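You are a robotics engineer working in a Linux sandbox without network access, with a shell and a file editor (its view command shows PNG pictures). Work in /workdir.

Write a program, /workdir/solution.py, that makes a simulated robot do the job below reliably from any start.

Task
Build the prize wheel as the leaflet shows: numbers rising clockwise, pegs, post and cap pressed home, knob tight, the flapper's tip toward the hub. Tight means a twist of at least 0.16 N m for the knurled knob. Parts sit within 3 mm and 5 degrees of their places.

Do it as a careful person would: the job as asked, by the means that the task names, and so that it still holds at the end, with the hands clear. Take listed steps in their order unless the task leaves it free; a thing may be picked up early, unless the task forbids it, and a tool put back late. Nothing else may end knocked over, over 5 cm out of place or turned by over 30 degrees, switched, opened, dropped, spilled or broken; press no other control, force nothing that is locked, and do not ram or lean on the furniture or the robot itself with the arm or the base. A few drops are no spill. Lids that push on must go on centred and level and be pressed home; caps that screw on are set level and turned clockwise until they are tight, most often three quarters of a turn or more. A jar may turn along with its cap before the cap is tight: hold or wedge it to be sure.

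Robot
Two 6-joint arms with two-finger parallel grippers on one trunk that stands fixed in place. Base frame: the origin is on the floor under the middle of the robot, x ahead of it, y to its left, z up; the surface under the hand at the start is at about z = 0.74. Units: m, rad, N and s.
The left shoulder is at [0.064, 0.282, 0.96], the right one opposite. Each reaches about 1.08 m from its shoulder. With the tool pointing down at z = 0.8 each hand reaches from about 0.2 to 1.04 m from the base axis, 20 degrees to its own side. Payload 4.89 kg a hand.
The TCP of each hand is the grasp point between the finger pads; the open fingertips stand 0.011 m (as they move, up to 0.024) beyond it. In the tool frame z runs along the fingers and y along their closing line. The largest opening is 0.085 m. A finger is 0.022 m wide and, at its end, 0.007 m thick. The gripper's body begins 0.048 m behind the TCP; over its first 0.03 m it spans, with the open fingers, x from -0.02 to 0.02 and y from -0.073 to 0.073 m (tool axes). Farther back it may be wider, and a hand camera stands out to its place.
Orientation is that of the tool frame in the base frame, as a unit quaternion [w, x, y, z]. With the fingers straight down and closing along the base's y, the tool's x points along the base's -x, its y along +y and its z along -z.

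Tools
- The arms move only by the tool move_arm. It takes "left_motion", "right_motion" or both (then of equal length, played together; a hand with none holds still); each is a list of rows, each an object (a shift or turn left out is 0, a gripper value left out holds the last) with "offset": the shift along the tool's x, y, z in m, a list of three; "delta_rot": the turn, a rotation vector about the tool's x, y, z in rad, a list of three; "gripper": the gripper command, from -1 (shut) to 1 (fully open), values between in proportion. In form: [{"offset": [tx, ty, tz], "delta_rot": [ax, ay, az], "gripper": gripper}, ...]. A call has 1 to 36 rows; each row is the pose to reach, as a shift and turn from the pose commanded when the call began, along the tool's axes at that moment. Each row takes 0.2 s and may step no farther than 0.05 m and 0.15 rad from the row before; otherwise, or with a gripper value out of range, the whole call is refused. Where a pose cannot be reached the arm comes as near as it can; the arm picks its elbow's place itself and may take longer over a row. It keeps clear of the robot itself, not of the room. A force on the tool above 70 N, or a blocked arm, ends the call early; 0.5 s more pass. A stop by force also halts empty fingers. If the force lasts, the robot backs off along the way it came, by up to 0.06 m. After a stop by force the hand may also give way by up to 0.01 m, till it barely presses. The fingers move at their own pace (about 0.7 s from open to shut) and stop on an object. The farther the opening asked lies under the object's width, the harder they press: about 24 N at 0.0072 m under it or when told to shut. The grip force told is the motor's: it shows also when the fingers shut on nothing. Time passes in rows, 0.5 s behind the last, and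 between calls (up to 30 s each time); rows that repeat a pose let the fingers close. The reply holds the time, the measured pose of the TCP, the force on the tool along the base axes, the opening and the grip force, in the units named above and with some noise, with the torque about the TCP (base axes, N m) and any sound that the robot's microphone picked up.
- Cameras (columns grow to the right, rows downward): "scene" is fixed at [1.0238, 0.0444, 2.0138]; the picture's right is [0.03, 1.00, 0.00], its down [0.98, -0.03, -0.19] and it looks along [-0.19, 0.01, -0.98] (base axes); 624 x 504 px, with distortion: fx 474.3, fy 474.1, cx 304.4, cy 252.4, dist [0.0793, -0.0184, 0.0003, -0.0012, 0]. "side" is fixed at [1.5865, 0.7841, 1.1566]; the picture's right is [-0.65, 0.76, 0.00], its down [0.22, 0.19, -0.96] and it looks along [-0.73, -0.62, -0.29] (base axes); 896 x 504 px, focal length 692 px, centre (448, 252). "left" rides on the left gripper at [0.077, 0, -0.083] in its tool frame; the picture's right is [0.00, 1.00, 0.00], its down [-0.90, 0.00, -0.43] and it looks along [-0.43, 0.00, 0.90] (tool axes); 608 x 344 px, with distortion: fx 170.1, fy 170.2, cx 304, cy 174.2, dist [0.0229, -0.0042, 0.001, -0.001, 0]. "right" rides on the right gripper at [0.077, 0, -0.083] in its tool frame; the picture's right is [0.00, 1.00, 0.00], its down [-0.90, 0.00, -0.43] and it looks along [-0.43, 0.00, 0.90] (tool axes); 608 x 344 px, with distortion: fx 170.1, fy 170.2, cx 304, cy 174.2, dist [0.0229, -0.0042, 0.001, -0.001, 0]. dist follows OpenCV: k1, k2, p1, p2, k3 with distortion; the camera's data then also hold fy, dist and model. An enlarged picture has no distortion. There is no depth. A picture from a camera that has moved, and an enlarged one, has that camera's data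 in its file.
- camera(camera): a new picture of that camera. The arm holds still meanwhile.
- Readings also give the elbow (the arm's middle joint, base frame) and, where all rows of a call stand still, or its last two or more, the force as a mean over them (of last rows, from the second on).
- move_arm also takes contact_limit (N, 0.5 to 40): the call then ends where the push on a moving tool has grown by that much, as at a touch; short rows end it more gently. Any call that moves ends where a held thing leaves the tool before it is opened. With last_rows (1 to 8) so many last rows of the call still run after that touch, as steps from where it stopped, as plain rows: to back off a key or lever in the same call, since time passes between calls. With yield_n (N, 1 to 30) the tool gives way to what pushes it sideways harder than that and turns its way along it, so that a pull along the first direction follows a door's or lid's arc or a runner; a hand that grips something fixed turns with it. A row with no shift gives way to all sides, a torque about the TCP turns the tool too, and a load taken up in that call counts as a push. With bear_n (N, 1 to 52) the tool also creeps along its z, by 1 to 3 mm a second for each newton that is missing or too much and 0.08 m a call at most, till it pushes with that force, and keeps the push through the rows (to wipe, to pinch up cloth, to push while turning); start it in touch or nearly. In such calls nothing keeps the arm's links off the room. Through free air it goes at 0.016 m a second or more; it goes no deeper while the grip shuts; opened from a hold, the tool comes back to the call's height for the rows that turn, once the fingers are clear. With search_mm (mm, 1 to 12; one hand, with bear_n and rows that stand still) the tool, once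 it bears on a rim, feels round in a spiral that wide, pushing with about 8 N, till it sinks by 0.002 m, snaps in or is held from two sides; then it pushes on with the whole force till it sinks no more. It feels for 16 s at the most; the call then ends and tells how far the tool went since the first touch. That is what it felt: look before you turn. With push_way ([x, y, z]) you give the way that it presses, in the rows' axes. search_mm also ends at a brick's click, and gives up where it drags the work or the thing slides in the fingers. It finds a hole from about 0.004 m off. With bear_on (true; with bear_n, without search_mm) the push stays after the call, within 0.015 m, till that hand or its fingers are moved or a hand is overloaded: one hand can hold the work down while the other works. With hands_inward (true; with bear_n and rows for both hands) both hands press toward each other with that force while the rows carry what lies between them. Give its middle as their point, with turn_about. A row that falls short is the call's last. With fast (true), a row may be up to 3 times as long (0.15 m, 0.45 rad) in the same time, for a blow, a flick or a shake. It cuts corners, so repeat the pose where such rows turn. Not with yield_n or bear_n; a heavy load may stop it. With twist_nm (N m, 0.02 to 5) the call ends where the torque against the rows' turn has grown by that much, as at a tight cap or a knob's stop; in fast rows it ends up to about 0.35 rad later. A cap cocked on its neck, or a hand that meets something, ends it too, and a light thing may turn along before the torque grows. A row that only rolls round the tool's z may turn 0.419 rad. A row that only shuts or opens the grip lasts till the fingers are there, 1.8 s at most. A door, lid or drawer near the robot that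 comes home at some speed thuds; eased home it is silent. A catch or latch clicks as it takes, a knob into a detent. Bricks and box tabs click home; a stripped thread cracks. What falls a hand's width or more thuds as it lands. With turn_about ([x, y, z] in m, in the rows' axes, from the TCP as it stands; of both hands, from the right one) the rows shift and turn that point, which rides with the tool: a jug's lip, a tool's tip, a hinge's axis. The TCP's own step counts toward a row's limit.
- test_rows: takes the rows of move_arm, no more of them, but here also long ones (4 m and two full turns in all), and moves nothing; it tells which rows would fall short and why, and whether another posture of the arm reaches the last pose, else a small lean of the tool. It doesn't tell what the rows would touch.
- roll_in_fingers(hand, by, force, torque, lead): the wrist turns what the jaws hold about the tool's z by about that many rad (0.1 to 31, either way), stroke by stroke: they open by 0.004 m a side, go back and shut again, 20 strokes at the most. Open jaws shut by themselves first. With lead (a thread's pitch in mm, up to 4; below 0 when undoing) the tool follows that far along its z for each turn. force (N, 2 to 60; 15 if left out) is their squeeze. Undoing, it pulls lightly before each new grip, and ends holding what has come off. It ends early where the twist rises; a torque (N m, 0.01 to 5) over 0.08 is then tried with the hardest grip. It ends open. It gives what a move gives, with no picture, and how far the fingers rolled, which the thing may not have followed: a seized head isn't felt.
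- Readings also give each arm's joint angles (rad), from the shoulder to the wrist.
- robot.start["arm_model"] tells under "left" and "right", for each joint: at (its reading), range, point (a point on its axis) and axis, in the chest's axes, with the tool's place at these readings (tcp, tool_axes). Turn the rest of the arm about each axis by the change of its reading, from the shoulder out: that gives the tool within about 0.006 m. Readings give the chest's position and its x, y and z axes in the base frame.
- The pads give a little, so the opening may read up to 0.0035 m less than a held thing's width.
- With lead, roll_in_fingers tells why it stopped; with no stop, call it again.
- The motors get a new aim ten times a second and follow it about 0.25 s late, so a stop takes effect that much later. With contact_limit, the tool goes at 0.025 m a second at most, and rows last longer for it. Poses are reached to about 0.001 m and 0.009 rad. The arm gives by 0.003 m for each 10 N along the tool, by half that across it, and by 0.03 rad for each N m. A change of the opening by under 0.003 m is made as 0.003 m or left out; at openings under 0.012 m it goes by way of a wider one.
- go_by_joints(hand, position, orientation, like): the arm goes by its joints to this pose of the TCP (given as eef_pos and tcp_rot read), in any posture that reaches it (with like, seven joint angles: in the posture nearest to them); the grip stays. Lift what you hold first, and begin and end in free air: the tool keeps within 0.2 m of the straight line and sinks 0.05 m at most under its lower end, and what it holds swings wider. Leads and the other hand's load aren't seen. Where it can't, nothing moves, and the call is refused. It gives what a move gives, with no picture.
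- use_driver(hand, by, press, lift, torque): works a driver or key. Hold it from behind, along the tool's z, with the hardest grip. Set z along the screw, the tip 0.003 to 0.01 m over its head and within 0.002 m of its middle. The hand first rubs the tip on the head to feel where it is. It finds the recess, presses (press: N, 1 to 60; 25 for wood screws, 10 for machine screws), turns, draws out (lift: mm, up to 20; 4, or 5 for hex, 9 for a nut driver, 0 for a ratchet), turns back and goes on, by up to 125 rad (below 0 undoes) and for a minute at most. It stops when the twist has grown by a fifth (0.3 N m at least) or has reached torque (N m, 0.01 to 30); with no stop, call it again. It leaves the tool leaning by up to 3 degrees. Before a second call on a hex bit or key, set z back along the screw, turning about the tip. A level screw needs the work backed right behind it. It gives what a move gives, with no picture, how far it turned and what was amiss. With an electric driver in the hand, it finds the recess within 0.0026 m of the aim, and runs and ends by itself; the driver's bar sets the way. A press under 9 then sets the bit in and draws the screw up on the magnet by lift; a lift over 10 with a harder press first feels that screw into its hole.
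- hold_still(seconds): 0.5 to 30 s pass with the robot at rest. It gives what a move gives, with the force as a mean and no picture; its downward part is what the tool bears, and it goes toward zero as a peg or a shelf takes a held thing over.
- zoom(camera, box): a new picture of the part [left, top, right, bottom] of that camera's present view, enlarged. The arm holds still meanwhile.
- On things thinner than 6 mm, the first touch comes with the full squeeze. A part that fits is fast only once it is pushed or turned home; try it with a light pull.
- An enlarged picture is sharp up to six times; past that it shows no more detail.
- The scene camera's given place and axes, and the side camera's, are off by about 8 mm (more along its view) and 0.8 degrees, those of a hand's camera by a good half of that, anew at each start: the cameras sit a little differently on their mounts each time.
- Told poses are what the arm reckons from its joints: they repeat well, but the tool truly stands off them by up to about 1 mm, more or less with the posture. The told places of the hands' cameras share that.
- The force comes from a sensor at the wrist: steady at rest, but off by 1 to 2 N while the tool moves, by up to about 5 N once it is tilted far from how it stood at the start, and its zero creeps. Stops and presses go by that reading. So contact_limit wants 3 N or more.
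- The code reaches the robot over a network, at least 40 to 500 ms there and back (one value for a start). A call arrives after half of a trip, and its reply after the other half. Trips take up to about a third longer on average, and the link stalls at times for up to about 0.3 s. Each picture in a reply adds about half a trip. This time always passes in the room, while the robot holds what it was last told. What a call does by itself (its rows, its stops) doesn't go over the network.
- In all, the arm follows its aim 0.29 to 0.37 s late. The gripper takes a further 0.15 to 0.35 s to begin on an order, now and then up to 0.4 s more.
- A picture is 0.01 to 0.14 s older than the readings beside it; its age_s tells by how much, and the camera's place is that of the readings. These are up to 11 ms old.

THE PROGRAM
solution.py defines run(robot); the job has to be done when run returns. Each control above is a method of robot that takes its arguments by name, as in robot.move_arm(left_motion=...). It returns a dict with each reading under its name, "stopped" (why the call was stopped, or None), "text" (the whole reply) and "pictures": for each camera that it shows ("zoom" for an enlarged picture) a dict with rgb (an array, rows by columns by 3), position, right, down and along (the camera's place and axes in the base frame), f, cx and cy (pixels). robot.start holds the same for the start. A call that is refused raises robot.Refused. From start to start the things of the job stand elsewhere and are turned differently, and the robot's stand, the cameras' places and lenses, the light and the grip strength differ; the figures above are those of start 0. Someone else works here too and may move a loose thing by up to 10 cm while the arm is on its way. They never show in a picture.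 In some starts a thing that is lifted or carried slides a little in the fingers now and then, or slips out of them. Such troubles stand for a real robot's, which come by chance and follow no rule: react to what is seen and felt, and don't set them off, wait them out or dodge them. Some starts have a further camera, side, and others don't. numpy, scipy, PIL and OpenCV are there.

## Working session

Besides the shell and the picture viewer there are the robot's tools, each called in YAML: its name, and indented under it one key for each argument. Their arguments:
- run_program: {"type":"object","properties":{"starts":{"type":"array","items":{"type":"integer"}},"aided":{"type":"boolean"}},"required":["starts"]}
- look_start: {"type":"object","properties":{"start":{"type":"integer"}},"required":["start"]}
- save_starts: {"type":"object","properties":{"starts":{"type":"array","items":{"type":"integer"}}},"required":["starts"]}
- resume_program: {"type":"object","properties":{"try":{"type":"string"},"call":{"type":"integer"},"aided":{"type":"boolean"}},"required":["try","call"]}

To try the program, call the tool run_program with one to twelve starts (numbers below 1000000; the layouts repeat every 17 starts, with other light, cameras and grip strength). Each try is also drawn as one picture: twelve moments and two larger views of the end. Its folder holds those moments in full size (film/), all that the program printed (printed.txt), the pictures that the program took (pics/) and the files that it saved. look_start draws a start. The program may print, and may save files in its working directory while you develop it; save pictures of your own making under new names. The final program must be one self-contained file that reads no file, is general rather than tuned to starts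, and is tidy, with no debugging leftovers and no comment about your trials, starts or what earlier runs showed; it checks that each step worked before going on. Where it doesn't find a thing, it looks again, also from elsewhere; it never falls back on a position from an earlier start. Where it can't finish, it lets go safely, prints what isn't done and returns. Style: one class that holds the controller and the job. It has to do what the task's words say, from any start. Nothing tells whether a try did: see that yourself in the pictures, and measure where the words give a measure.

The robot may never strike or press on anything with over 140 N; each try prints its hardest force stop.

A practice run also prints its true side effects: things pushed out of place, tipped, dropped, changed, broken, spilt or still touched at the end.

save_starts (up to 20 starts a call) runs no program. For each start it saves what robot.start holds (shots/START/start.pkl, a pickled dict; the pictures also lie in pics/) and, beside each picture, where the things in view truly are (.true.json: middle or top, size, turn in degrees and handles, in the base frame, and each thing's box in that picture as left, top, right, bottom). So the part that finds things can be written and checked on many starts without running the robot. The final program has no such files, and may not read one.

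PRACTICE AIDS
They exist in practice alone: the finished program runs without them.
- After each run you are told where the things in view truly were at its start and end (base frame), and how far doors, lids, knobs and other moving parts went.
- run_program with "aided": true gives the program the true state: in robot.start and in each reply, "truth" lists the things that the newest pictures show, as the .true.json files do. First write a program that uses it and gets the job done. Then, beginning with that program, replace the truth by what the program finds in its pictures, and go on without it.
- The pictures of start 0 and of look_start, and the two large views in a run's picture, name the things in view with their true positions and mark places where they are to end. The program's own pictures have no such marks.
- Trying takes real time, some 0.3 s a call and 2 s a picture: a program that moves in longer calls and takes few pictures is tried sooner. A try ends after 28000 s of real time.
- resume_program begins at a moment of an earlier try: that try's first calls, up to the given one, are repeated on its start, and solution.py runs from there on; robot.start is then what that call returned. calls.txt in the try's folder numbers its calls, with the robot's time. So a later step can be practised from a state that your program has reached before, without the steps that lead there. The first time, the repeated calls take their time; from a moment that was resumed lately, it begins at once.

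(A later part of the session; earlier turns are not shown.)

```bash
cd /workdir; cat src/e_fit.py; cat src/f_find.py
```

```text
    # ------------------------------------------------------------ fitting shapes to pictures

    @staticmethod
    def view_of(picture):
        """A picture as a pinhole view with smooth, nearly linear colours."""
        rgb, f = np.asarray(picture["rgb"], np.uint8), float(picture["f"])
        if picture.get("dist") is not None:
            K = np.array([[f, 0, picture["cx"]], [0, picture.get("fy", f), picture["cy"]], [0, 0, 1]])
            rgb = cv2.undistort(rgb, K, np.asarray(picture["dist"], float), None, K * [[1], [f / K[1, 1]], [1]])
        rgb = cv2.GaussianBlur(((rgb.astype(np.float32) + DARK) / 255) ** GAMMA, (0, 0), 0.8)
        axes = Rotation.from_matrix(np.array([picture["right"], picture["down"], picture["along"]]).T)
        told = pose(picture["position"], axes.as_matrix())
        centre = np.array([picture["cx"], picture["cy"] * f / picture.get("fy", f)]) + PIXEL_SHIFT
        return Record(rgb=rgb, told=told, pose=told, f=f, centre=centre, size=np.array(rgb.shape[1::-1]),
                      arms=[], screens=[])

    @staticmethod
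    def project(view, points):
        local = (points - view.pose[:3, 3]) @ view.pose[:3, :3]
        return view.centre + view.f * local[..., :2] / np.maximum(local[..., 2:], 1e-3)

    @staticmethod
    def sample(image, pixels):
        flat = np.asarray(pixels, np.float32).reshape(-1, 2)
        square = np.resize(flat, (len(flat) // 512 + 1, 512, 2))
        values = cv2.remap(image, square, None, cv2.INTER_LINEAR, borderMode=cv2.BORDER_REPLICATE)
        return values.reshape(-1, *image.shape[2:])[:len(flat)].reshape(*pixels.shape[:-1], *image.shape[2:])

    def seen_edges(self, view, body, T):
        """The shape's edge points that the view should show, their pixels and edge normals."""
        eye = view.pose[:3, 3]
        points, tangents = outline_of(body, carry(inverse(T), eye))
        points, tangents = carry(T, points), tangents @ T[:3, :3].T
        pixels = self.project(view, points)
        keep = (pixels > 4).all(1) & (pixels < view.size - 5).all(1)
        keep[keep] = ~hidden(view.screens, points[keep], eye)
        keep[keep] = ~hidden(view.arms, eye + 1.4 * (points[keep] - eye), eye)  # also before the fingers' own edges
        points, pixels = points[keep], pixels[keep]
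        along = unit(self.project(view, points + tangents[keep] * 1e-4) - pixels)
        return points, pixels, along[:, ::-1] * (1, -1)

    def edge_rows(self, view, body, T, reach):
        """How a twist of the shape moves its edges, how far the picture's lie off them, and their weights."""
        points, pixels, normals = self.seen_edges(view, body, T)
        if len(points) < 12:
            return np.zeros((0, 6)), np.zeros(0), np.zeros(0)
        steps = np.arange(-reach - 2, reach + 3)
        line = pixels[:, None] + normals[:, None] * steps[:, None]
        along = normals[:, None, ::-1] * (1, -1)
        profile = sum(self.sample(view.rgb, line + along * k) for k in (-1.5, 0, 1.5))
        profile = profile / profile.mean(1, keepdims=True) @ COLOUR_PLANES.T / GAMMA
        slope = norm(profile[:, 2:] - profile[:, :-2]) / 2
        before, middle, after = slope[:, :-2], slope[:, 1:-1], slope[:, 2:]
        peak = (middle >= before) & (middle > after) & (middle > EDGE_FLOOR)
        merit = peak * np.sqrt(middle) * np.exp(-0.5 * (steps[2:-2] / (0.7 * reach)) ** 2)
        index = np.arange(len(points)), merit.argmax(1)
        a, b, c = before[index], middle[index], after[index]
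        miss = steps[2:-2][index[1]] + 0.5 * (a - c) / np.minimum(a - 2 * b + c, -1e-9)
        weight = peak[index] * b / (b + 2 * EDGE_FLOOR)
        local = (points - view.pose[:3, 3]) @ view.pose[:3, :3]
        pull = np.c_[normals, -(normals * local[:, :2]).sum(1) / local[:, 2]] * view.f / local[:, 2:]
        pull = pull @ view.pose[:3, :3].T
        return np.c_[pull, np.cross(points - T[:3, 3], pull)], np.where(peak[index], miss, 0), weight

    @staticmethod
    def robust_step(rows, miss, weight, amounts, reach):
        """The change of the amounts, each likely within one, that best explains the misses."""
        step = np.zeros(len(amounts))
        for _ in range(4):
            w = weight / (1 + ((miss - rows @ step) / (0.4 * reach)) ** 2)
            step = np.linalg.solve(rows.T @ (rows * w[:, None]) + np.eye(len(step)), rows.T @ (w * miss) - amounts)
        return step

    def refine(self, views, body, T, freedom, reaches=(6, 4, 3, 2, 2)):
        """Fits the shape's pose to the edges. The rows of freedom are the likely twists.

        Returns the pose and how well the pictures bear it out, from 0 to 1."""
        amounts, start, support = np.zeros(len(freedom)), T, 0.0
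        for reach in reaches:
            rows, miss, weight = map(np.concatenate, zip(*[self.edge_rows(v, body, T, reach) for v in views]))
            if not len(rows):
                return start, 0.0
            rows = rows @ freedom.T
            step = self.robust_step(rows, miss, weight * min(1, 60 * len(views) / len(rows)), amounts, reach)
            amounts += step
            T = nudged(start, amounts @ freedom)
            support = float(np.mean(np.minimum(1.5 * weight, 1) * (np.abs(miss - rows @ step) < 1.5)))
        return T, support

    def sweep(self, view, body, T, twists, blur):
        """A few of T's twisted copies: those whose outlines lie on the strongest edges, the best first."""
        points, _, normals = self.seen_edges(view, body, T)
        if len(points) < 12:
            return [T]
        pick = slice(None, None, len(points) // 120 + 1)
        arms, normals = points[pick] - T[:3, 3], normals[pick]
        turns = Rotation.from_rotvec(twists[:, 3:]).as_matrix()
        pixels = self.project(view, arms @ turns.transpose(0, 2, 1) + (T[:3, 3] + twists[:, :3])[:, None])
        smooth = np.log(cv2.GaussianBlur(view.rgb, (0, 0), blur)) @ COLOUR_PLANES.T / GAMMA
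        jump = norm(self.sample(smooth, pixels + normals * blur) - self.sample(smooth, pixels - normals * blur))
        merit, best = (jump / (jump + 0.15)).mean(1), []
        while len(best) < 4 and merit.max() > 0:
            best.append(merit.argmax())
            merit[norm(pixels - pixels[best[-1]]).mean(1) < 2.5 * blur] = 0
        return [nudged(T, twists[k]) for k in best] or [T]

    def match(self, view, body, T, slide, swing=0.0, steps=8):
        """Finds a shape that stands within slide and swing of T, at T's height."""
        scale = view.f / norm(T[:3, 3] - view.pose[:3, 3])
        step = max(slide / steps, 1.5 / scale)
        angles = span(swing, step / norm(body.edges[:, :3]).max())
        twists = grid(span(slide, step), span(slide, step), [0], [0], [0], angles)
        T = self.sweep(view, body, T, twists, max(0.7 * step * scale, 1.2))[0]
        freedom = np.diag([4 * MM, 4 * MM, 0.3 * MM, 0, 0, 0.1 if swing else 0])
        return self.refine([view], body, T, freedom, (int(1.5 * step * scale) + 1, 4, 3, 2, 2))

    # ------------------------------------------------------------ finding things on the table

    def chart(self, views):
        """The table from above: each cell's colour against that of the bare table around it."""
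        cells = np.c_[grid(*map(np.arange, CHART_SIZE)) * CELL + CHART_CORNER, np.full(np.prod(CHART_SIZE), CHART_LEVEL)]
        total = np.zeros((*CHART_SIZE, 4), np.float32)
        for view in views:
            pixels = self.project(view, cells).reshape(*CHART_SIZE, 2).astype(np.float32)
            weight = np.clip(np.minimum(pixels, view.size - 1 - pixels).min(-1), 0, 99).astype(np.float32)
            weight *= (view.f / norm(cells - view.pose[:3, 3]).reshape(CHART_SIZE) * MM) ** 4
            weight[self.shadow(view.arms, view.pose[:3, 3], 3)] = 0
            total += np.dstack([cv2.remap(view.rgb, pixels, None, cv2.INTER_LINEAR), weight > 0]) * weight[..., None]
        shown = total[..., 3] > 0
        light = np.log(np.maximum(total[..., :3], 1e-15) / np.maximum(total[..., 3:], 1e-12)) / GAMMA
        smooth = cv2.GaussianBlur(light, (0, 0), 0.8)
        slope = np.hypot(cv2.Sobel(smooth, -1, 1, 0), cv2.Sobel(smooth, -1, 0, 1)).max(-1) / 8
        flat = cv2.morphologyEx(np.uint8(shown & (slope < 0.02)), cv2.MORPH_OPEN, np.ones((5, 5), np.uint8))
        bare = self.largest(flat)
        limits = [np.flatnonzero(count > 0.4 * count.max())[[0, -1]] for count in
                  (np.ptp(np.where(bare, k, k[bare].mean()), axis=1 - a) * (bare.mean(1 - a) > 0.1)
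                   for a, k in enumerate(np.indices(CHART_SIZE)[::-1]))]
        top = np.zeros(CHART_SIZE, bool)
        top[slice(*limits[0]), slice(*limits[1])] = True
        known = np.dstack([light, np.ones(CHART_SIZE, np.float32)]) * (bare & top)[..., None]
        around = cv2.GaussianBlur(known, (0, 0), 6) + 0.02 * cv2.GaussianBlur(known, (0, 0), 20) \
            + 1e-4 * known.mean((0, 1))
        return Record(tones=(light - around[..., :3] / around[..., 3:]) @ TONE_PLANES.T, free=top & shown,
                      bare=bare, views=views, limits=np.array(limits).T * CELL + CHART_CORNER)

    @staticmethod
    def largest(mask):
        _, labels, sizes, _ = cv2.connectedComponentsWithStats(np.uint8(mask), connectivity=4)
        return labels == 1 + np.r_[sizes[1:, cv2.CC_STAT_AREA], 0].argmax()

    @staticmethod
    def shadow(solids, eye, border=0):
        """The chart's cells that the solids cover, as seen from the eye."""
        mask = np.zeros(CHART_SIZE, np.uint8)
        for s in solids:
            rays = s.corners - eye
            flat = eye[:2] + rays[:, :2] * (eye[2] - CHART_LEVEL) / np.maximum(-rays[:, 2:], 0.01)
            cells = np.int32(np.round(8 * (flat - CHART_CORNER)[:, ::-1] / CELL))
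            cv2.fillConvexPoly(mask, cv2.convexHull(np.ascontiguousarray(cells)), 1, shift=3)
        return cv2.dilate(mask, np.ones((2 * border + 1,) * 2, np.uint8)) > 0

    @staticmethod
    def likeness(tones, colour):
        middle, spread = COLOURS[colour]
        return np.float32(1 / (1 + (((tones - middle) / spread) ** 2).sum(-1) ** 2))

    def spot(self, chart, sort):
        """The free place whose colours best fill the sort's outline and end there: pose and merit."""
        like = self.likeness(chart.tones, sort.colour) * chart.free
        solids = placed(sort.body.solids, sort.rest)
        half = int(sort.radius / CELL) + 6
        patch = cv2.boxFilter(like, -1, (half, half))
        rows, columns = np.nonzero(patch >= 0.25 * patch.max())
        first = np.maximum([rows.min() - half, columns.min() - half], 0)
        like = like[first[0]:rows.max() + half, first[1]:columns.max() + half]
        best = (-1.0,)
        for spin in spins(sort.turns):
            inside = np.zeros((2 * half + 1,) * 2, np.uint8)
            for s in placed(solids, spin):
                cells = np.int32(np.round(8 * (s.corners[:, 1::-1] / CELL + half)))
                cv2.fillConvexPoly(inside, cv2.convexHull(np.ascontiguousarray(cells)), 1, shift=3)
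            border = cv2.dilate(inside, np.ones((7, 7), np.uint8)) - inside
            kernel = np.float32(inside / inside.sum() - 0.7 * border / border.sum())
            _, merit, _, cell = cv2.minMaxLoc(cv2.filter2D(like, -1, kernel, borderType=cv2.BORDER_CONSTANT))
            if merit > best[0]:
                best = merit, shift(*(CHART_CORNER + (first + cell[::-1]) * CELL), TABLE) @ spin @ sort.rest
        return best[::-1]

    def spot_leaflet(self, chart):
        """The leaflet's foot is the straight edge that its bluish paper turns toward the base."""
        paper = np.uint8((chart.tones[..., 1:].sum(-1) < -0.06) & chart.free)
        for change, size in ((cv2.MORPH_OPEN, 2), (cv2.MORPH_CLOSE, 5)):
            paper = cv2.morphologyEx(paper, change, np.ones((size, size), np.uint8))
        outline = cv2.findContours(np.uint8(self.largest(paper)), cv2.RETR_EXTERNAL, cv2.CHAIN_APPROX_NONE)[0]
        points = np.vstack(outline or [np.zeros((1, 1, 2))])[:, 0, ::-1] * CELL + CHART_CORNER
        facing = np.arctan2(*(self.things["base"].T[:2, 3] - points.mean(0))[::-1])
        lines = []
        for angle in facing + span(40 * DEG, 0.5 * DEG):
            ahead = points @ polar(1, angle)
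            lines += [(angle, points[np.abs(ahead - level) < 3 * MM]) for level in ahead.max() - np.arange(40) * CELL]
        angle, foot = max(lines, key=lambda line: len(line[1]))
        middle = np.percentile(foot, (2, 98), axis=0).mean(0)
        return shift(*middle, TABLE) @ turn(z=angle) @ LEAN, len(foot) * CELL / 0.42

    def best_view(self, views, T, radius):
        """The most enlarged view that shows this much around T, else the one that shows the most."""
        def worth(view):
            pixel, scale = self.project(view, T[:3, 3]), view.f / norm(T[:3, 3] - view.pose[:3, 3])
            room = np.minimum(pixel, view.size - pixel).min() / scale
            return min(room, radius), round(np.log(scale), 1), room
        return max(views, key=worth)

    def find(self, chart, name):
        """Looks for a thing in the free part of the chart. Returns its pose, or None."""
        sort = KINDS[name]
        if name == "post" and "rack" in self.things:
            rack = self.things["rack"].T
            guesses, merit = [rack @ shift(end * POST_IN_RACK * MM, 0, 15 * MM) for end in (-1, 1)], 1.0
        else:
            T, merit = self.spot_leaflet(chart) if name == "leaflet" else self.spot(chart, sort)
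            guesses = [T, T @ shift(z=40 * MM) @ turn(x=np.pi)] if sort.body is PEG else [T]
        fits = []
        for T in guesses:
            view = self.best_view(chart.views, T, min(sort.radius, 0.22))
            view.screens = self.solids(without=[name])
            slide = np.clip(0.15 * sort.radius, 3 * MM, 9 * MM)
            fits.append(self.match(view, sort.body, T, slide, 0 if sort.turns == 1 else 2.5 / sort.turns))
        T, support = max(fits, key=lambda fit: fit[1])
        self.note("find", name, merit, support)
        return T if merit > 0.2 and support > 0.4 else None

    def chart_things(self, views, names):
        """Finds the named things, the large ones first, beside all others. Returns those not found."""
        chart = self.chart(views)
        for name in names:
            self.things.pop(name, None)
        order = [name for name in KINDS if name in names]
        for name in [None] + order:
            T = name and self.find(chart, name)
            if T is not None:
                self.set_thing(name, T)
            for eye in {tuple(view.pose[:3, 3]) for view in views}:
                chart.free &= ~self.shadow(self.solids(), np.array(eye), 1)
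        return [name for name in order if name not in self.things], chart
```

```bash
cd /workdir; cat src/g_plan.py; cat src/h_eye.py
```

```text
    # ------------------------------------------------------------ planning

    def seats(self, name):
        """The poses, in the frame of the thing that takes it, in which the part may be fitted."""
        host, seats = SEATS[name]
        if name in SEGMENTS[1:]:
            first = self.things[SEGMENTS[0]].seat
            seats = np.array([turn(z=-60 * DEG * SEGMENTS.index(name)) @ first])
        for peg in PEGS if name in PEGS else ():
            if self.fitted(peg):
                seats = seats[norm(seats[:, :3, 3] - self.things[peg].seat[:3, 3]) > 20 * MM]
        return host, seats

    def hold_costs(self, name, poses, solids, wanted=True):
        """For each hand, grasp and pose of the part, the effort of holding it there."""
        holds = KINDS[name].holds
        costs = np.full((2, len(holds), len(poses)), np.inf)
        for k, hand in enumerate(HANDS):
            for width in {hold.span for hold in holds}:
                chosen = np.flatnonzero(np.broadcast_to(wanted, costs.shape[:2])[k] & [hold.span == width for hold in holds])
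                if len(chosen):
                    tools = np.vstack([poses @ holds[g].tool for g in chosen])
                    costs[k, chosen] = self.effort(hand, tools, width + 6 * MM, solids).reshape(len(chosen), -1)
        return costs

    def takes(self, name, T, solids):
        """The alike poses of a part that rests at T, and the effort of taking it by each hand and grasp."""
        sort = KINDS[name]
        poses = T @ ROUND if sort.turns == 1 else T[None]
        extra = [abs(hold.tilt) / (45 * DEG) * (0.1 if name in PEGS else 0.9) + hold.rough for hold in sort.holds]
        return poses, self.hold_costs(name, poses, solids) + np.c_[extra]

    @staticmethod
    def fit_holds(name):
        """Which grasps will do for fitting a part. A leaning hand has to see the part from its side."""
        tools = np.array([hold.tool for hold in KINDS[name].holds])
        lean = np.arccos(-tools[:, 2, 2].clip(-1, 1))
        fine = np.array([not hold.rough for hold in KINDS[name].holds])
        return fine & ((lean < 25 * DEG) | ((lean < 66 * DEG) & (tools[:, 2, 0] < 0)))

    def finishes(self, name, wanted):
        """For each hand and grasp the least effort of fitting the part, its seat, and by how much the
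        wheel has to be turned first."""
        host, seats = self.seats(name)
        wanted = wanted & self.fit_holds(name)
        start = self.things[host].T
        best = Record(cost=np.full(wanted.shape, np.inf), seat=np.zeros((*wanted.shape, 4, 4)), turn=np.zeros(wanted.shape))
        period = 360 if name in SEGMENTS[1:] or (name in PEGS and len(seats) < len(SEATS[name][1])) else 60
        for angle in wrap(np.arange(0, period if host == "wheel" else 1, 30) * DEG, period * DEG):
            self.move_thing(host, start @ turn(z=angle))
            costs = self.hold_costs(name, self.things[host].T @ seats, self.solids([name]), wanted)
            least = costs.min(2) + (angle != 0) * (TURN_COST + 0.1 * abs(angle))
            better = least < best.cost
            best.cost[better], best.seat[better], best.turn[better] = least[better], seats[costs.argmin(2)][better], angle
            if best.cost.min() < TURN_COST:
                break
        self.move_thing(host, start)
        return best

    def free_spots(self, name):
        """Places on the table, handy for either arm or both, where the part is in nothing's way."""
        spots = grid(*[np.arange(low + 0.08, high - 0.08, 0.02) for low, high in self.table.T])
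        centres = np.c_[spots, np.full(len(spots), TABLE + 8 * MM)]
        solids = self.solids([name]) + placed(BUILT, self.things["base"].T)
        spare = gaps(solids, centres, np.full(len(spots), KINDS[name].radius), 0.06)
        remote = 0.3 * norm(spots - self.things["base"].T[:2, 3])
        awkward = np.array([np.abs(norm(spots - (SHOULDER * MIRROR[hand])[:2]) - 0.58) for hand in HANDS])
        chosen = []
        for demerit in np.repeat([awkward.max(0), *awkward], 4, 0):
            merit = np.where(spare > 15 * MM, 3 * spare - demerit - remote, -np.inf)
            for spot in chosen:
                merit[norm(spots - spot) < 0.07] = -np.inf
            if np.isfinite(merit.max()):
                chosen.append(spots[merit.argmax()])
        return chosen

    def plan(self, name, aside=False):
        """The part's next move: into its seat, else to a place from where it can get there. None if no
        hand can get at it."""
        sort, solids = KINDS[name], self.solids([name])
        poses, take = self.takes(name, self.things[name].T, solids)
        first = take.min(2)

        def move(costs, **rest):
            k, g = np.unravel_index(costs.argmin(), costs.shape)
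            return Record(name=name, hand=HANDS[k], hold=sort.holds[g], part=poses[take[k, g].argmin()],
                          cost=costs[k, g], **{key: value[k, g] for key, value in rest.items()})

        best = self.plan_drag(name) if first.min() > DRAG_COST else Record(cost=np.inf)
        if np.isfinite(first.min()):
            last = np.where([self.fit_holds(name)] * 2, 0, np.inf)
            if not aside:
                end = self.finishes(name, np.isfinite(first))
                best = min(best, move(first + end.cost, seat=end.seat, turn=end.turn), key=lambda move: move.cost)
                if best.cost < STAGE_COST + first.min() + 0.5:
                    return best
                last = self.finishes(name, np.ones(first.shape, bool)).cost
            handy = np.isfinite(first) & (first.argsort(1).argsort(1) < 10)
            for spot in self.free_spots(name):
                poses_there = shift(*spot, TABLE) @ spins(12) @ sort.rest
                there = self.hold_costs(name, poses_there, solids, handy | np.isfinite(last))
                onward = (there + last[..., None]).min((0, 1))
                costs = first[..., None] + there + (onward.min() if sort.turns == 1 else onward) + STAGE_COST
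                if costs.min() < best.cost:
                    best = move(costs.min(2), place=poses_there[costs.argmin(2)])
        return best if np.isfinite(best.cost) else None

    def plan_drag(self, name):
        """How a fingertip can pull a part over the table to where a hand can take it, or nearer to that."""
        sort, T, solids = KINDS[name], self.things[name].T, self.solids([name])
        corners = carry(T, sort.corners)
        top = shift(*(corners.min(0) + corners.max(0))[:2] / 2, corners[:, 2].max())
        tips = np.vstack([top @ ROUND @ DOWN @ turn(y=tilt) @ shift(PAD_HALF * np.sign(tilt), 0, -fingertip(0))
                          for tilt in np.array([0, -25, 25, -40, 40, -50, 50]) * DEG])
        rim = carry(T, sort.body.edges[::len(sort.body.edges) // 40 + 1, :3])
        options = sorted(((cost, hand, k) for hand in HANDS for k, cost in enumerate(self.effort(hand, tips, 0, solids))))
        best = Record(cost=np.inf)
        for length, angle in grid((0.04, 0.07, 0.1, 0.14, 0.18), np.arange(24) * 15 * DEG):
            steps = np.array([shift(*polar(share * length, angle)) for share in np.linspace(0, 1, 13)[1:]])
            there = steps[-1] @ T
            swept = np.vstack([carry(step, rim) for step in steps])
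            room = gaps(solids, swept, np.zeros(len(swept)), 12 * MM).reshape(len(steps), -1).min(1)
            inside = (there[:2, 3] > self.table[0] + 0.06).all() and (there[:2, 3] < self.table[1] - 0.06).all()
            if not inside or np.isinf(options[0][0]) or (room < np.minimum(room[0], 6 * MM)).any() or room[0] < 0:
                continue
            far = min(norm(there[:2, 3] - (SHOULDER * MIRROR[hand])[:2]) for hand in HANDS)
            cost = DRAG_COST + 6 * length + min(self.takes(name, there, solids)[1].min(), 20 * max(far, 0.8))
            for start, hand, k in options[:6]:
                if cost + start < best.cost:
                    total = cost + max(start, self.effort(hand, steps[2::3] @ tips[k], 0, solids).max())
                    if total < best.cost:
                        best = Record(name=name, hand=hand, tip=inverse(T) @ tips[k], step=steps[-1], cost=total)
        return best

    def in_the_way(self):
        """The loose parts that would be hard to take once the wheel is on the base."""
        wheel = placed(BUILT, self.things["base"].T)
        names, order = [], [name for name in sum(STEPS[2:], []) if name in self.things]
        for k, name in enumerate(order):
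            T = self.things[name].T
            if gaps(wheel, T[None, :3, 3], np.array([KINDS[name].radius]), 1.0)[0] < 0.1 and name != "post":
                others = self.solids(["wheel", *order[:k + 1]])
                before, after = (self.takes(name, T, solids)[1].min() for solids in (others, others + wheel))
                if after > before + 0.7 + 0.4 * self.doubt:
                    names.append(name)
        return names

    def neighbours(self, name):
        """The loose parts next to a part, the nearest first."""
        centre = carry(self.things[name].T, KINDS[name].corners.mean(0))[None]
        apart = {other: gaps(self.things[other].solids, centre, np.array([KINDS[name].radius]), 1.0)[0]
                 for other in SEATS if other in self.things and other != name and not self.fitted(other)}
        return sorted((other for other in apart if apart[other] < 40 * MM), key=apart.get)

    def choose(self, names):
        """The next move toward fitting the easiest of some alike parts."""
        for name in self.in_the_way() if names == ["wheel"] else ():
            move = self.plan(name, aside=True)
            if move:
                return move
        moves = [move for move in map(self.plan, names) if move]
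        if moves:
            return min(moves, key=lambda move: move.cost)
        for other in sum(map(self.neighbours, names), []):
            move = self.plan(other, aside=True)
            if move:
                return move
        raise Trouble(f"no hand can take the {names[0]}")

    # ------------------------------------------------------------ looking

    def snap(self, camera, box=None):
        reply = self.call("zoom", camera=camera, box=[float(b) for b in box]) if box else self.call("camera", camera=camera)
        view = self.view_of(reply["pictures"]["zoom" if box else camera])
        view.pose = view.told @ self.trim[camera]
        for hand in HANDS:
            view.arms += placed(fingers(self.width(hand)) if hand == camera else HAND, self.tool(hand))
        return view

    def look(self, camera, centre, radius):
        """An enlarged view of what lies within a radius of a point."""
        lens = self.lens[camera]
        lens.pose = (self.tool(camera) @ self.mount[camera] if camera in HANDS else lens.told) @ self.trim[camera]
        around = self.project(lens, centre + radius * BEVELS)
        share = np.clip((np.ptp(around, axis=0) / lens.size).max(), 1 / 6, 1)
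        corner = np.clip((around.min(0) + around.max(0) - share * lens.size) / 2, 0, (1 - share) * lens.size)
        return self.snap(camera, [*corner, *(corner + share * lens.size)])

    def overview(self):
        """The scene camera's whole view and enlarged parts of it, with the arms out of the way."""
        size = self.lens["scene"].size
        return [self.snap("scene")] + [self.snap("scene", [*corner * size, *(corner + 0.4) * size])
                                       for corner in grid((0, 0.3, 0.6), (0, 0.3, 0.6))]

    def adjust(self, camera, views, found, spread):
        """Trims a camera so that all its views show the base at one pose. found: where each shows it now."""
        start, trim, amounts = self.things["base"].T, self.trim[camera], np.zeros(12)
        for reach in (30, 6, 4, 3, 2, 2):
            T, fits = nudged(start, (amounts * spread)[:6]), []
            for view, guess in zip(views, found or [T] * len(views)):
                rows, miss, weight = self.edge_rows(view, BASE, guess, 3 if found else reach)
                axes, lever = view.pose[:3, :3], guess[:3, 3] - view.pose[:3, 3]
                by_camera = -np.c_[rows[:, :3] @ axes, (rows[:, 3:] + np.cross(lever, rows[:, :3])) @ axes]
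                fits.append((np.c_[rows, by_camera] * spread, miss + rows @ twist_between(T, guess), weight * 0.3))
            rows, miss, weight = map(np.concatenate, zip(*fits))
            amounts += self.robust_step(rows, miss, weight, amounts, reach)
            self.trim[camera], found = trim @ nudged(np.eye(4), (amounts * spread)[6:]), None
            for view in views:
                view.pose = view.told @ self.trim[camera]
        self.set_thing("base", nudged(start, (amounts * spread)[:6]))
        support = np.mean((weight > 0) & (np.abs(miss) < 1.5)) if len(miss) else 0
        self.note("adjust", camera, support, twist_between(np.eye(4), self.trim[camera]) / MM, self.things["base"].T[:3, 3])
        if support < 0.4:
            raise Trouble(f"the {camera} camera doesn't show the base clearly")

    def vantages(self, hand, centre, distance, room):
        """Roomy poses of the tool from which its camera sees a point, the easiest first."""
        tools = np.array([shift(*centre) @ turn(z=yaw) @ DOWN @ turn(x=side) @ turn(y=tilt) @ shift(-0.03, 0, -distance)
                          for yaw, side, tilt in grid(np.arange(0, 360, 20), (-15, 0, 15), (-25, -12, 0, 15)) * DEG])
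        joints = self.joints_for(hand, tools)
        free = self.room(hand, tools, hand_spheres(OPEN), self.solids(), 2 * room).min(1) > room
        cost = np.abs(joints[:, 5]) + np.abs(joints[:, 3:5] - (0, np.pi / 2)).sum(1)
        able = np.flatnonzero(free & self.in_range(joints) & (joints[:, 2] > 0.4) & (np.abs(joints[:, 5]) < 2))
        return tools[able[cost[able].argsort()]]

    def calibrate(self, hand):
        """Finds how the hand's camera truly sits, from unlike views of the base."""
        tools = self.vantages(hand, self.things["base"].T[:3, 3] + 20 * MM * UP, 0.16, 40 * MM)
        if not len(tools):
            raise Trouble(f"the {hand} hand can't look at the base")
        chosen = [0]
        for _ in range(3):
            chosen.append(np.min([norm(rotvec(inverse(tools[k]) @ tools) * (2, 2, 1)) for k in chosen], 0).argmax())
        views, found = [], []
        for k in sorted(chosen, key=lambda k: self.joints_for(hand, tools[k])[5]):
            self.travel(hand, tools[k], OPEN)
            T = self.things["base"].T
            view = self.look(hand, carry(T, np.array([25, 0, 20]) * MM), 0.13)
            view.screens = self.solids(["base"])
            T = self.match(view, BASE, T, 15 * MM if views else 45 * MM, 0.1, 12)[0]
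            T, support = self.refine([view], BASE, T, np.diag([8 * MM] * 3 + [0.02] * 3), (8, 6, 4, 3, 2))
            self.note("calibrate", hand, support, T[:3, 3])
            if support > 0.4:
                views.append(view)
                found.append(T)
                self.set_thing("base", shift(*T[:2, 3], TABLE) @ turn(z=heading(T)))
        if len(views) < 3:
            raise Trouble(f"the {hand} camera doesn't find the base")
        self.adjust(hand, views, found, np.array([0.02, 0.02, 0, 0, 0, 0.1] + [5 * MM] * 3 + [0.01] * 3))

    def get_bearings(self):
        """Charts the table and brings all cameras into agreement about the base."""
        self.rise()
        views = self.overview()
        missing, chart = self.chart_things(views, list(KINDS))
        if "base" in missing:
            raise Trouble("the base isn't to be seen")
        seen = self.things["base"].T
        close = self.look("scene", carry(seen, np.array([25, 0, 20]) * MM), 0.13)
        close.screens = self.solids(["base"])
        seen = self.refine([close], BASE, seen, np.diag([0.01, 0.01, 0.03, 0, 0, 0.05]), (8, 6, 4, 3, 2))[0]
        for hand in HANDS:
            self.calibrate(hand)
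        self.adjust("scene", [close], [seen], np.array([0] * 6 + [8 * MM, 8 * MM, 25 * MM] + [0.015] * 3))
        for view in views:
            view.pose = view.told @ self.trim["scene"]
        self.table = self.chart_things(views, [name for name in KINDS if name != "base"])[1].limits

    def survey(self):
        """Finds all loose parts anew with the scene camera."""
        self.park()
        self.chart_things(self.overview(), [name for name in SEATS if not self.fitted(name)])

    def locate(self, view, name, slide):
        """Measures a thing that stands near its recorded pose. Returns whether the view shows it there."""
        sort, T = KINDS[name], self.things[name].T
        view.screens = self.solids([name])
        guesses = [T]
        if name in PEGS and not self.fitted(name):
            middle = shift(*carry(T, np.array([0, 0, 20 * MM])))
            guesses = middle @ spins(4) @ inverse(middle) @ T
        swing = 0 if sort.turns == 1 else 2.5 / sort.turns
        fits = [self.match(view, sort.body, guess, slide, swing) for guess in guesses]
        T, support = max(fits, key=lambda fit: fit[1])
        if name == "wheel":
            T = self.wheel_turn(view, T)
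        self.note("locate", name, support, T, view)
        if support > 0.55:
            self.move_thing(name, T)
        return support > 0.55

    def wheel_turn(self, view, T):
        """The wheel's pose, turned so that ribs, segments and holes lie as the view shows them."""
        riders = [name for name in SEGMENTS + PEGS if self.fitted(name)]
        view.screens = self.solids(["wheel", *riders])
        face = joined(RIBS, MOUTHS, *[moved(KINDS[name].body, self.things[name].seat) for name in riders])
        spin = np.diag([0.5 * MM, 0.5 * MM, 0, 0, 0, 0.02])
        for _ in range(2):
            T = self.sweep(view, face, T, grid(*[[0]] * 5, span(30 * DEG, 0.5 * DEG)), 1.5)[0]
            T = T @ turn(z=self.sectors_off(view, T) * 60 * DEG)
        T = self.refine([view], face, T, spin, (4, 3, 2))[0]
        return self.refine([view], shape([WHEEL.edges, MOUTHS.edges], WHEEL.cones, WHEEL.solids + face.solids), T, spin, (4, 3, 2))[0]

    def sectors_off(self, view, T):
        """By how many sectors the wheel is turned against T, as the segments' colours tell."""
        if not self.fitted(SEGMENTS[0]):
            return 0
        first = self.things[SEGMENTS[0]].seat @ shift(z=11 * MM)
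        spots = np.array([carry(T @ spin @ first, grid((-18, 0, 18), (-18, 18), [0]) * MM) for spin in spins(6)])
        pixels = self.project(view, spots)
        shown = (pixels > 0).all(-1) & (pixels < view.size).all(-1)
        shown &= ~hidden(view.arms + view.screens, spots.reshape(-1, 3), view.pose[:3, 3]).reshape(shown.shape)
        if shown.any(1).sum() < 3:
            return 0
        hues = (np.log(self.sample(view.rgb, pixels)) @ TONE_PLANES.T)[shown][:, 1:] / GAMMA
        colours = np.array([COLOURS[KINDS[name if self.fitted(name) else "wheel"].colour][0][1:] for name in SEGMENTS])
        misses = [hues - colours[(k - np.nonzero(shown)[0]) % 6] for k in range(6)]
        return int(np.argmin([norm(miss - np.median(miss, 0)).mean() + 0.04 * (k > 0) for k, miss in enumerate(misses)]))

    def measure(self, hand, name):
        """Measures a loose part and the things next to it. Returns whether the part is there."""
        sort = KINDS[name]
        centre = carry(self.things[name].T, sort.corners.mean(0))
        view = self.look(hand, centre, sort.radius + 25 * MM)
        if not self.locate(view, name, 14 * MM):
            return False
        for other, thing in list(self.things.items()):
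            near = gaps(thing.solids, centre[None], np.array([sort.radius]), 1.0)[0] < 25 * MM
            if near and other != name and thing.seat is None and other not in ("base", "leaflet", "post"):
                self.locate(view, other, 7 * MM)
        return True

    def measure_work(self, hand):
        """Measures where the base stands and how the wheel is turned on it."""
        base = self.things["base"].T
        view = self.look(hand, carry(base, np.array([20, 0, 30]) * MM), 0.125)
        if self.fitted("wheel"):
            if not self.locate(view, "wheel", 8 * MM):
                raise Trouble("the wheel isn't where it was")
            wheel = self.things["wheel"].T
            self.set_thing("base", shift(*(wheel - base)[:2, 3]) @ base)
            self.move_thing("wheel", wheel)
        elif not self.locate(view, "base", 8 * MM):
            raise Trouble("the base isn't where it was")

    def fit_load(self, view, tool):
        """The held part's pose. It may have slid or swung between the pads since it was last seen."""
        body, T = KINDS[self.held.name].body, tool @ self.held.grip
        axes, pivot = tool[:3, :3].T, carry(tool, np.array([0, 0, fingertip(self.held.width) - 5 * MM]))
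        moves = np.block([[axes, 0 * axes], [np.cross(axes, T[:3, 3] - pivot), axes]])
        slides = grid(span(10 * MM, 1 * MM), [0], span(9 * MM, 1.5 * MM), [0], span(0.24, 0.06), [0])
        blur = max(0.6 * MM * view.f / norm(pivot - view.pose[:3, 3]), 1.5)
        spin = 0.05 if self.held.name == "flapper" else 0.01
        fits = [self.refine([view], body, T, moves * np.c_[[1 * MM, 0.5 * MM, 0.5 * MM, 0.005, 0.008, spin]], (6, 4, 3, 2, 2))]
        for guess in self.sweep(view, body, T, slides @ moves, blur):
            fits.append(self.refine([view], body, guess, moves * np.c_[[2 * MM, 0.5 * MM, 2 * MM, 0.005, 0.05, spin]], (8, 6, 4, 3, 2, 2)))
        return max(fits, key=lambda fit: fit[1] - 15 * norm(carry(fit[0], body.edges[:, :3]) - carry(T, body.edges[:, :3])).mean())

    def measure_load(self):
        """Measures how the held part sits in the fingers."""
        hand, name = self.held.hand, self.held.name
        sort, tool = KINDS[name], self.tool(hand)
        view = self.look(hand, carry(self.things[name].T, sort.corners.mean(0)), 0.7 * sort.radius + 14 * MM)
        T, support = self.fit_load(view, tool)
        self.note("load", name, support, T, view, twist_between(self.held.grip, inverse(tool) @ T) / MM)
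        if support < 0.45:
            raise Trouble(f"the {name} doesn't sit in the fingers as it should")
        self.held.grip = inverse(tool) @ T
        self.set_thing(name, T)

    def inspect(self, hand, name):
        """Looks whether a part that was let go lies in its seat. If not, it counts as loose again."""
        sort, T = KINDS[name], self.things[name].T
        view = self.look(hand, carry(T, sort.corners.mean(0)), sort.radius + 14 * MM)
        view.screens = self.solids([name])
        if FITTINGS[name].press:
            heights = grid([0], [0], np.arange(0, FITTINGS[name].entry, 0.5 * MM), [0], [0], [0])
            fits = [self.refine([view], sort.body, guess, np.diag([1 * MM] * 3 + [0.03, 0.03, 0]), (8, 6, 4, 3, 2))
                    for guess in self.sweep(view, sort.body, T, heights, 3.0)]
            found, support = max(fits, key=lambda fit: fit[1])
        else:
            found, support = self.match(view, sort.body, T, 6 * MM, 0.1 if sort.turns > 1 else 0)
        off = twist_between(T, found)
        self.note("inspect", name, support, found, view, twist_between(np.eye(4), inverse(T) @ found) / MM)
        if support < 0.45:
            del self.things[name]
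            raise Trouble(f"the {name} isn't in its seat")
        if sort.turns > 1 and name not in PEGS and (norm(off[:2]) > 2 * MM or abs(off[5]) > 2.5 * DEG):
            self.set_thing(name, found)
```

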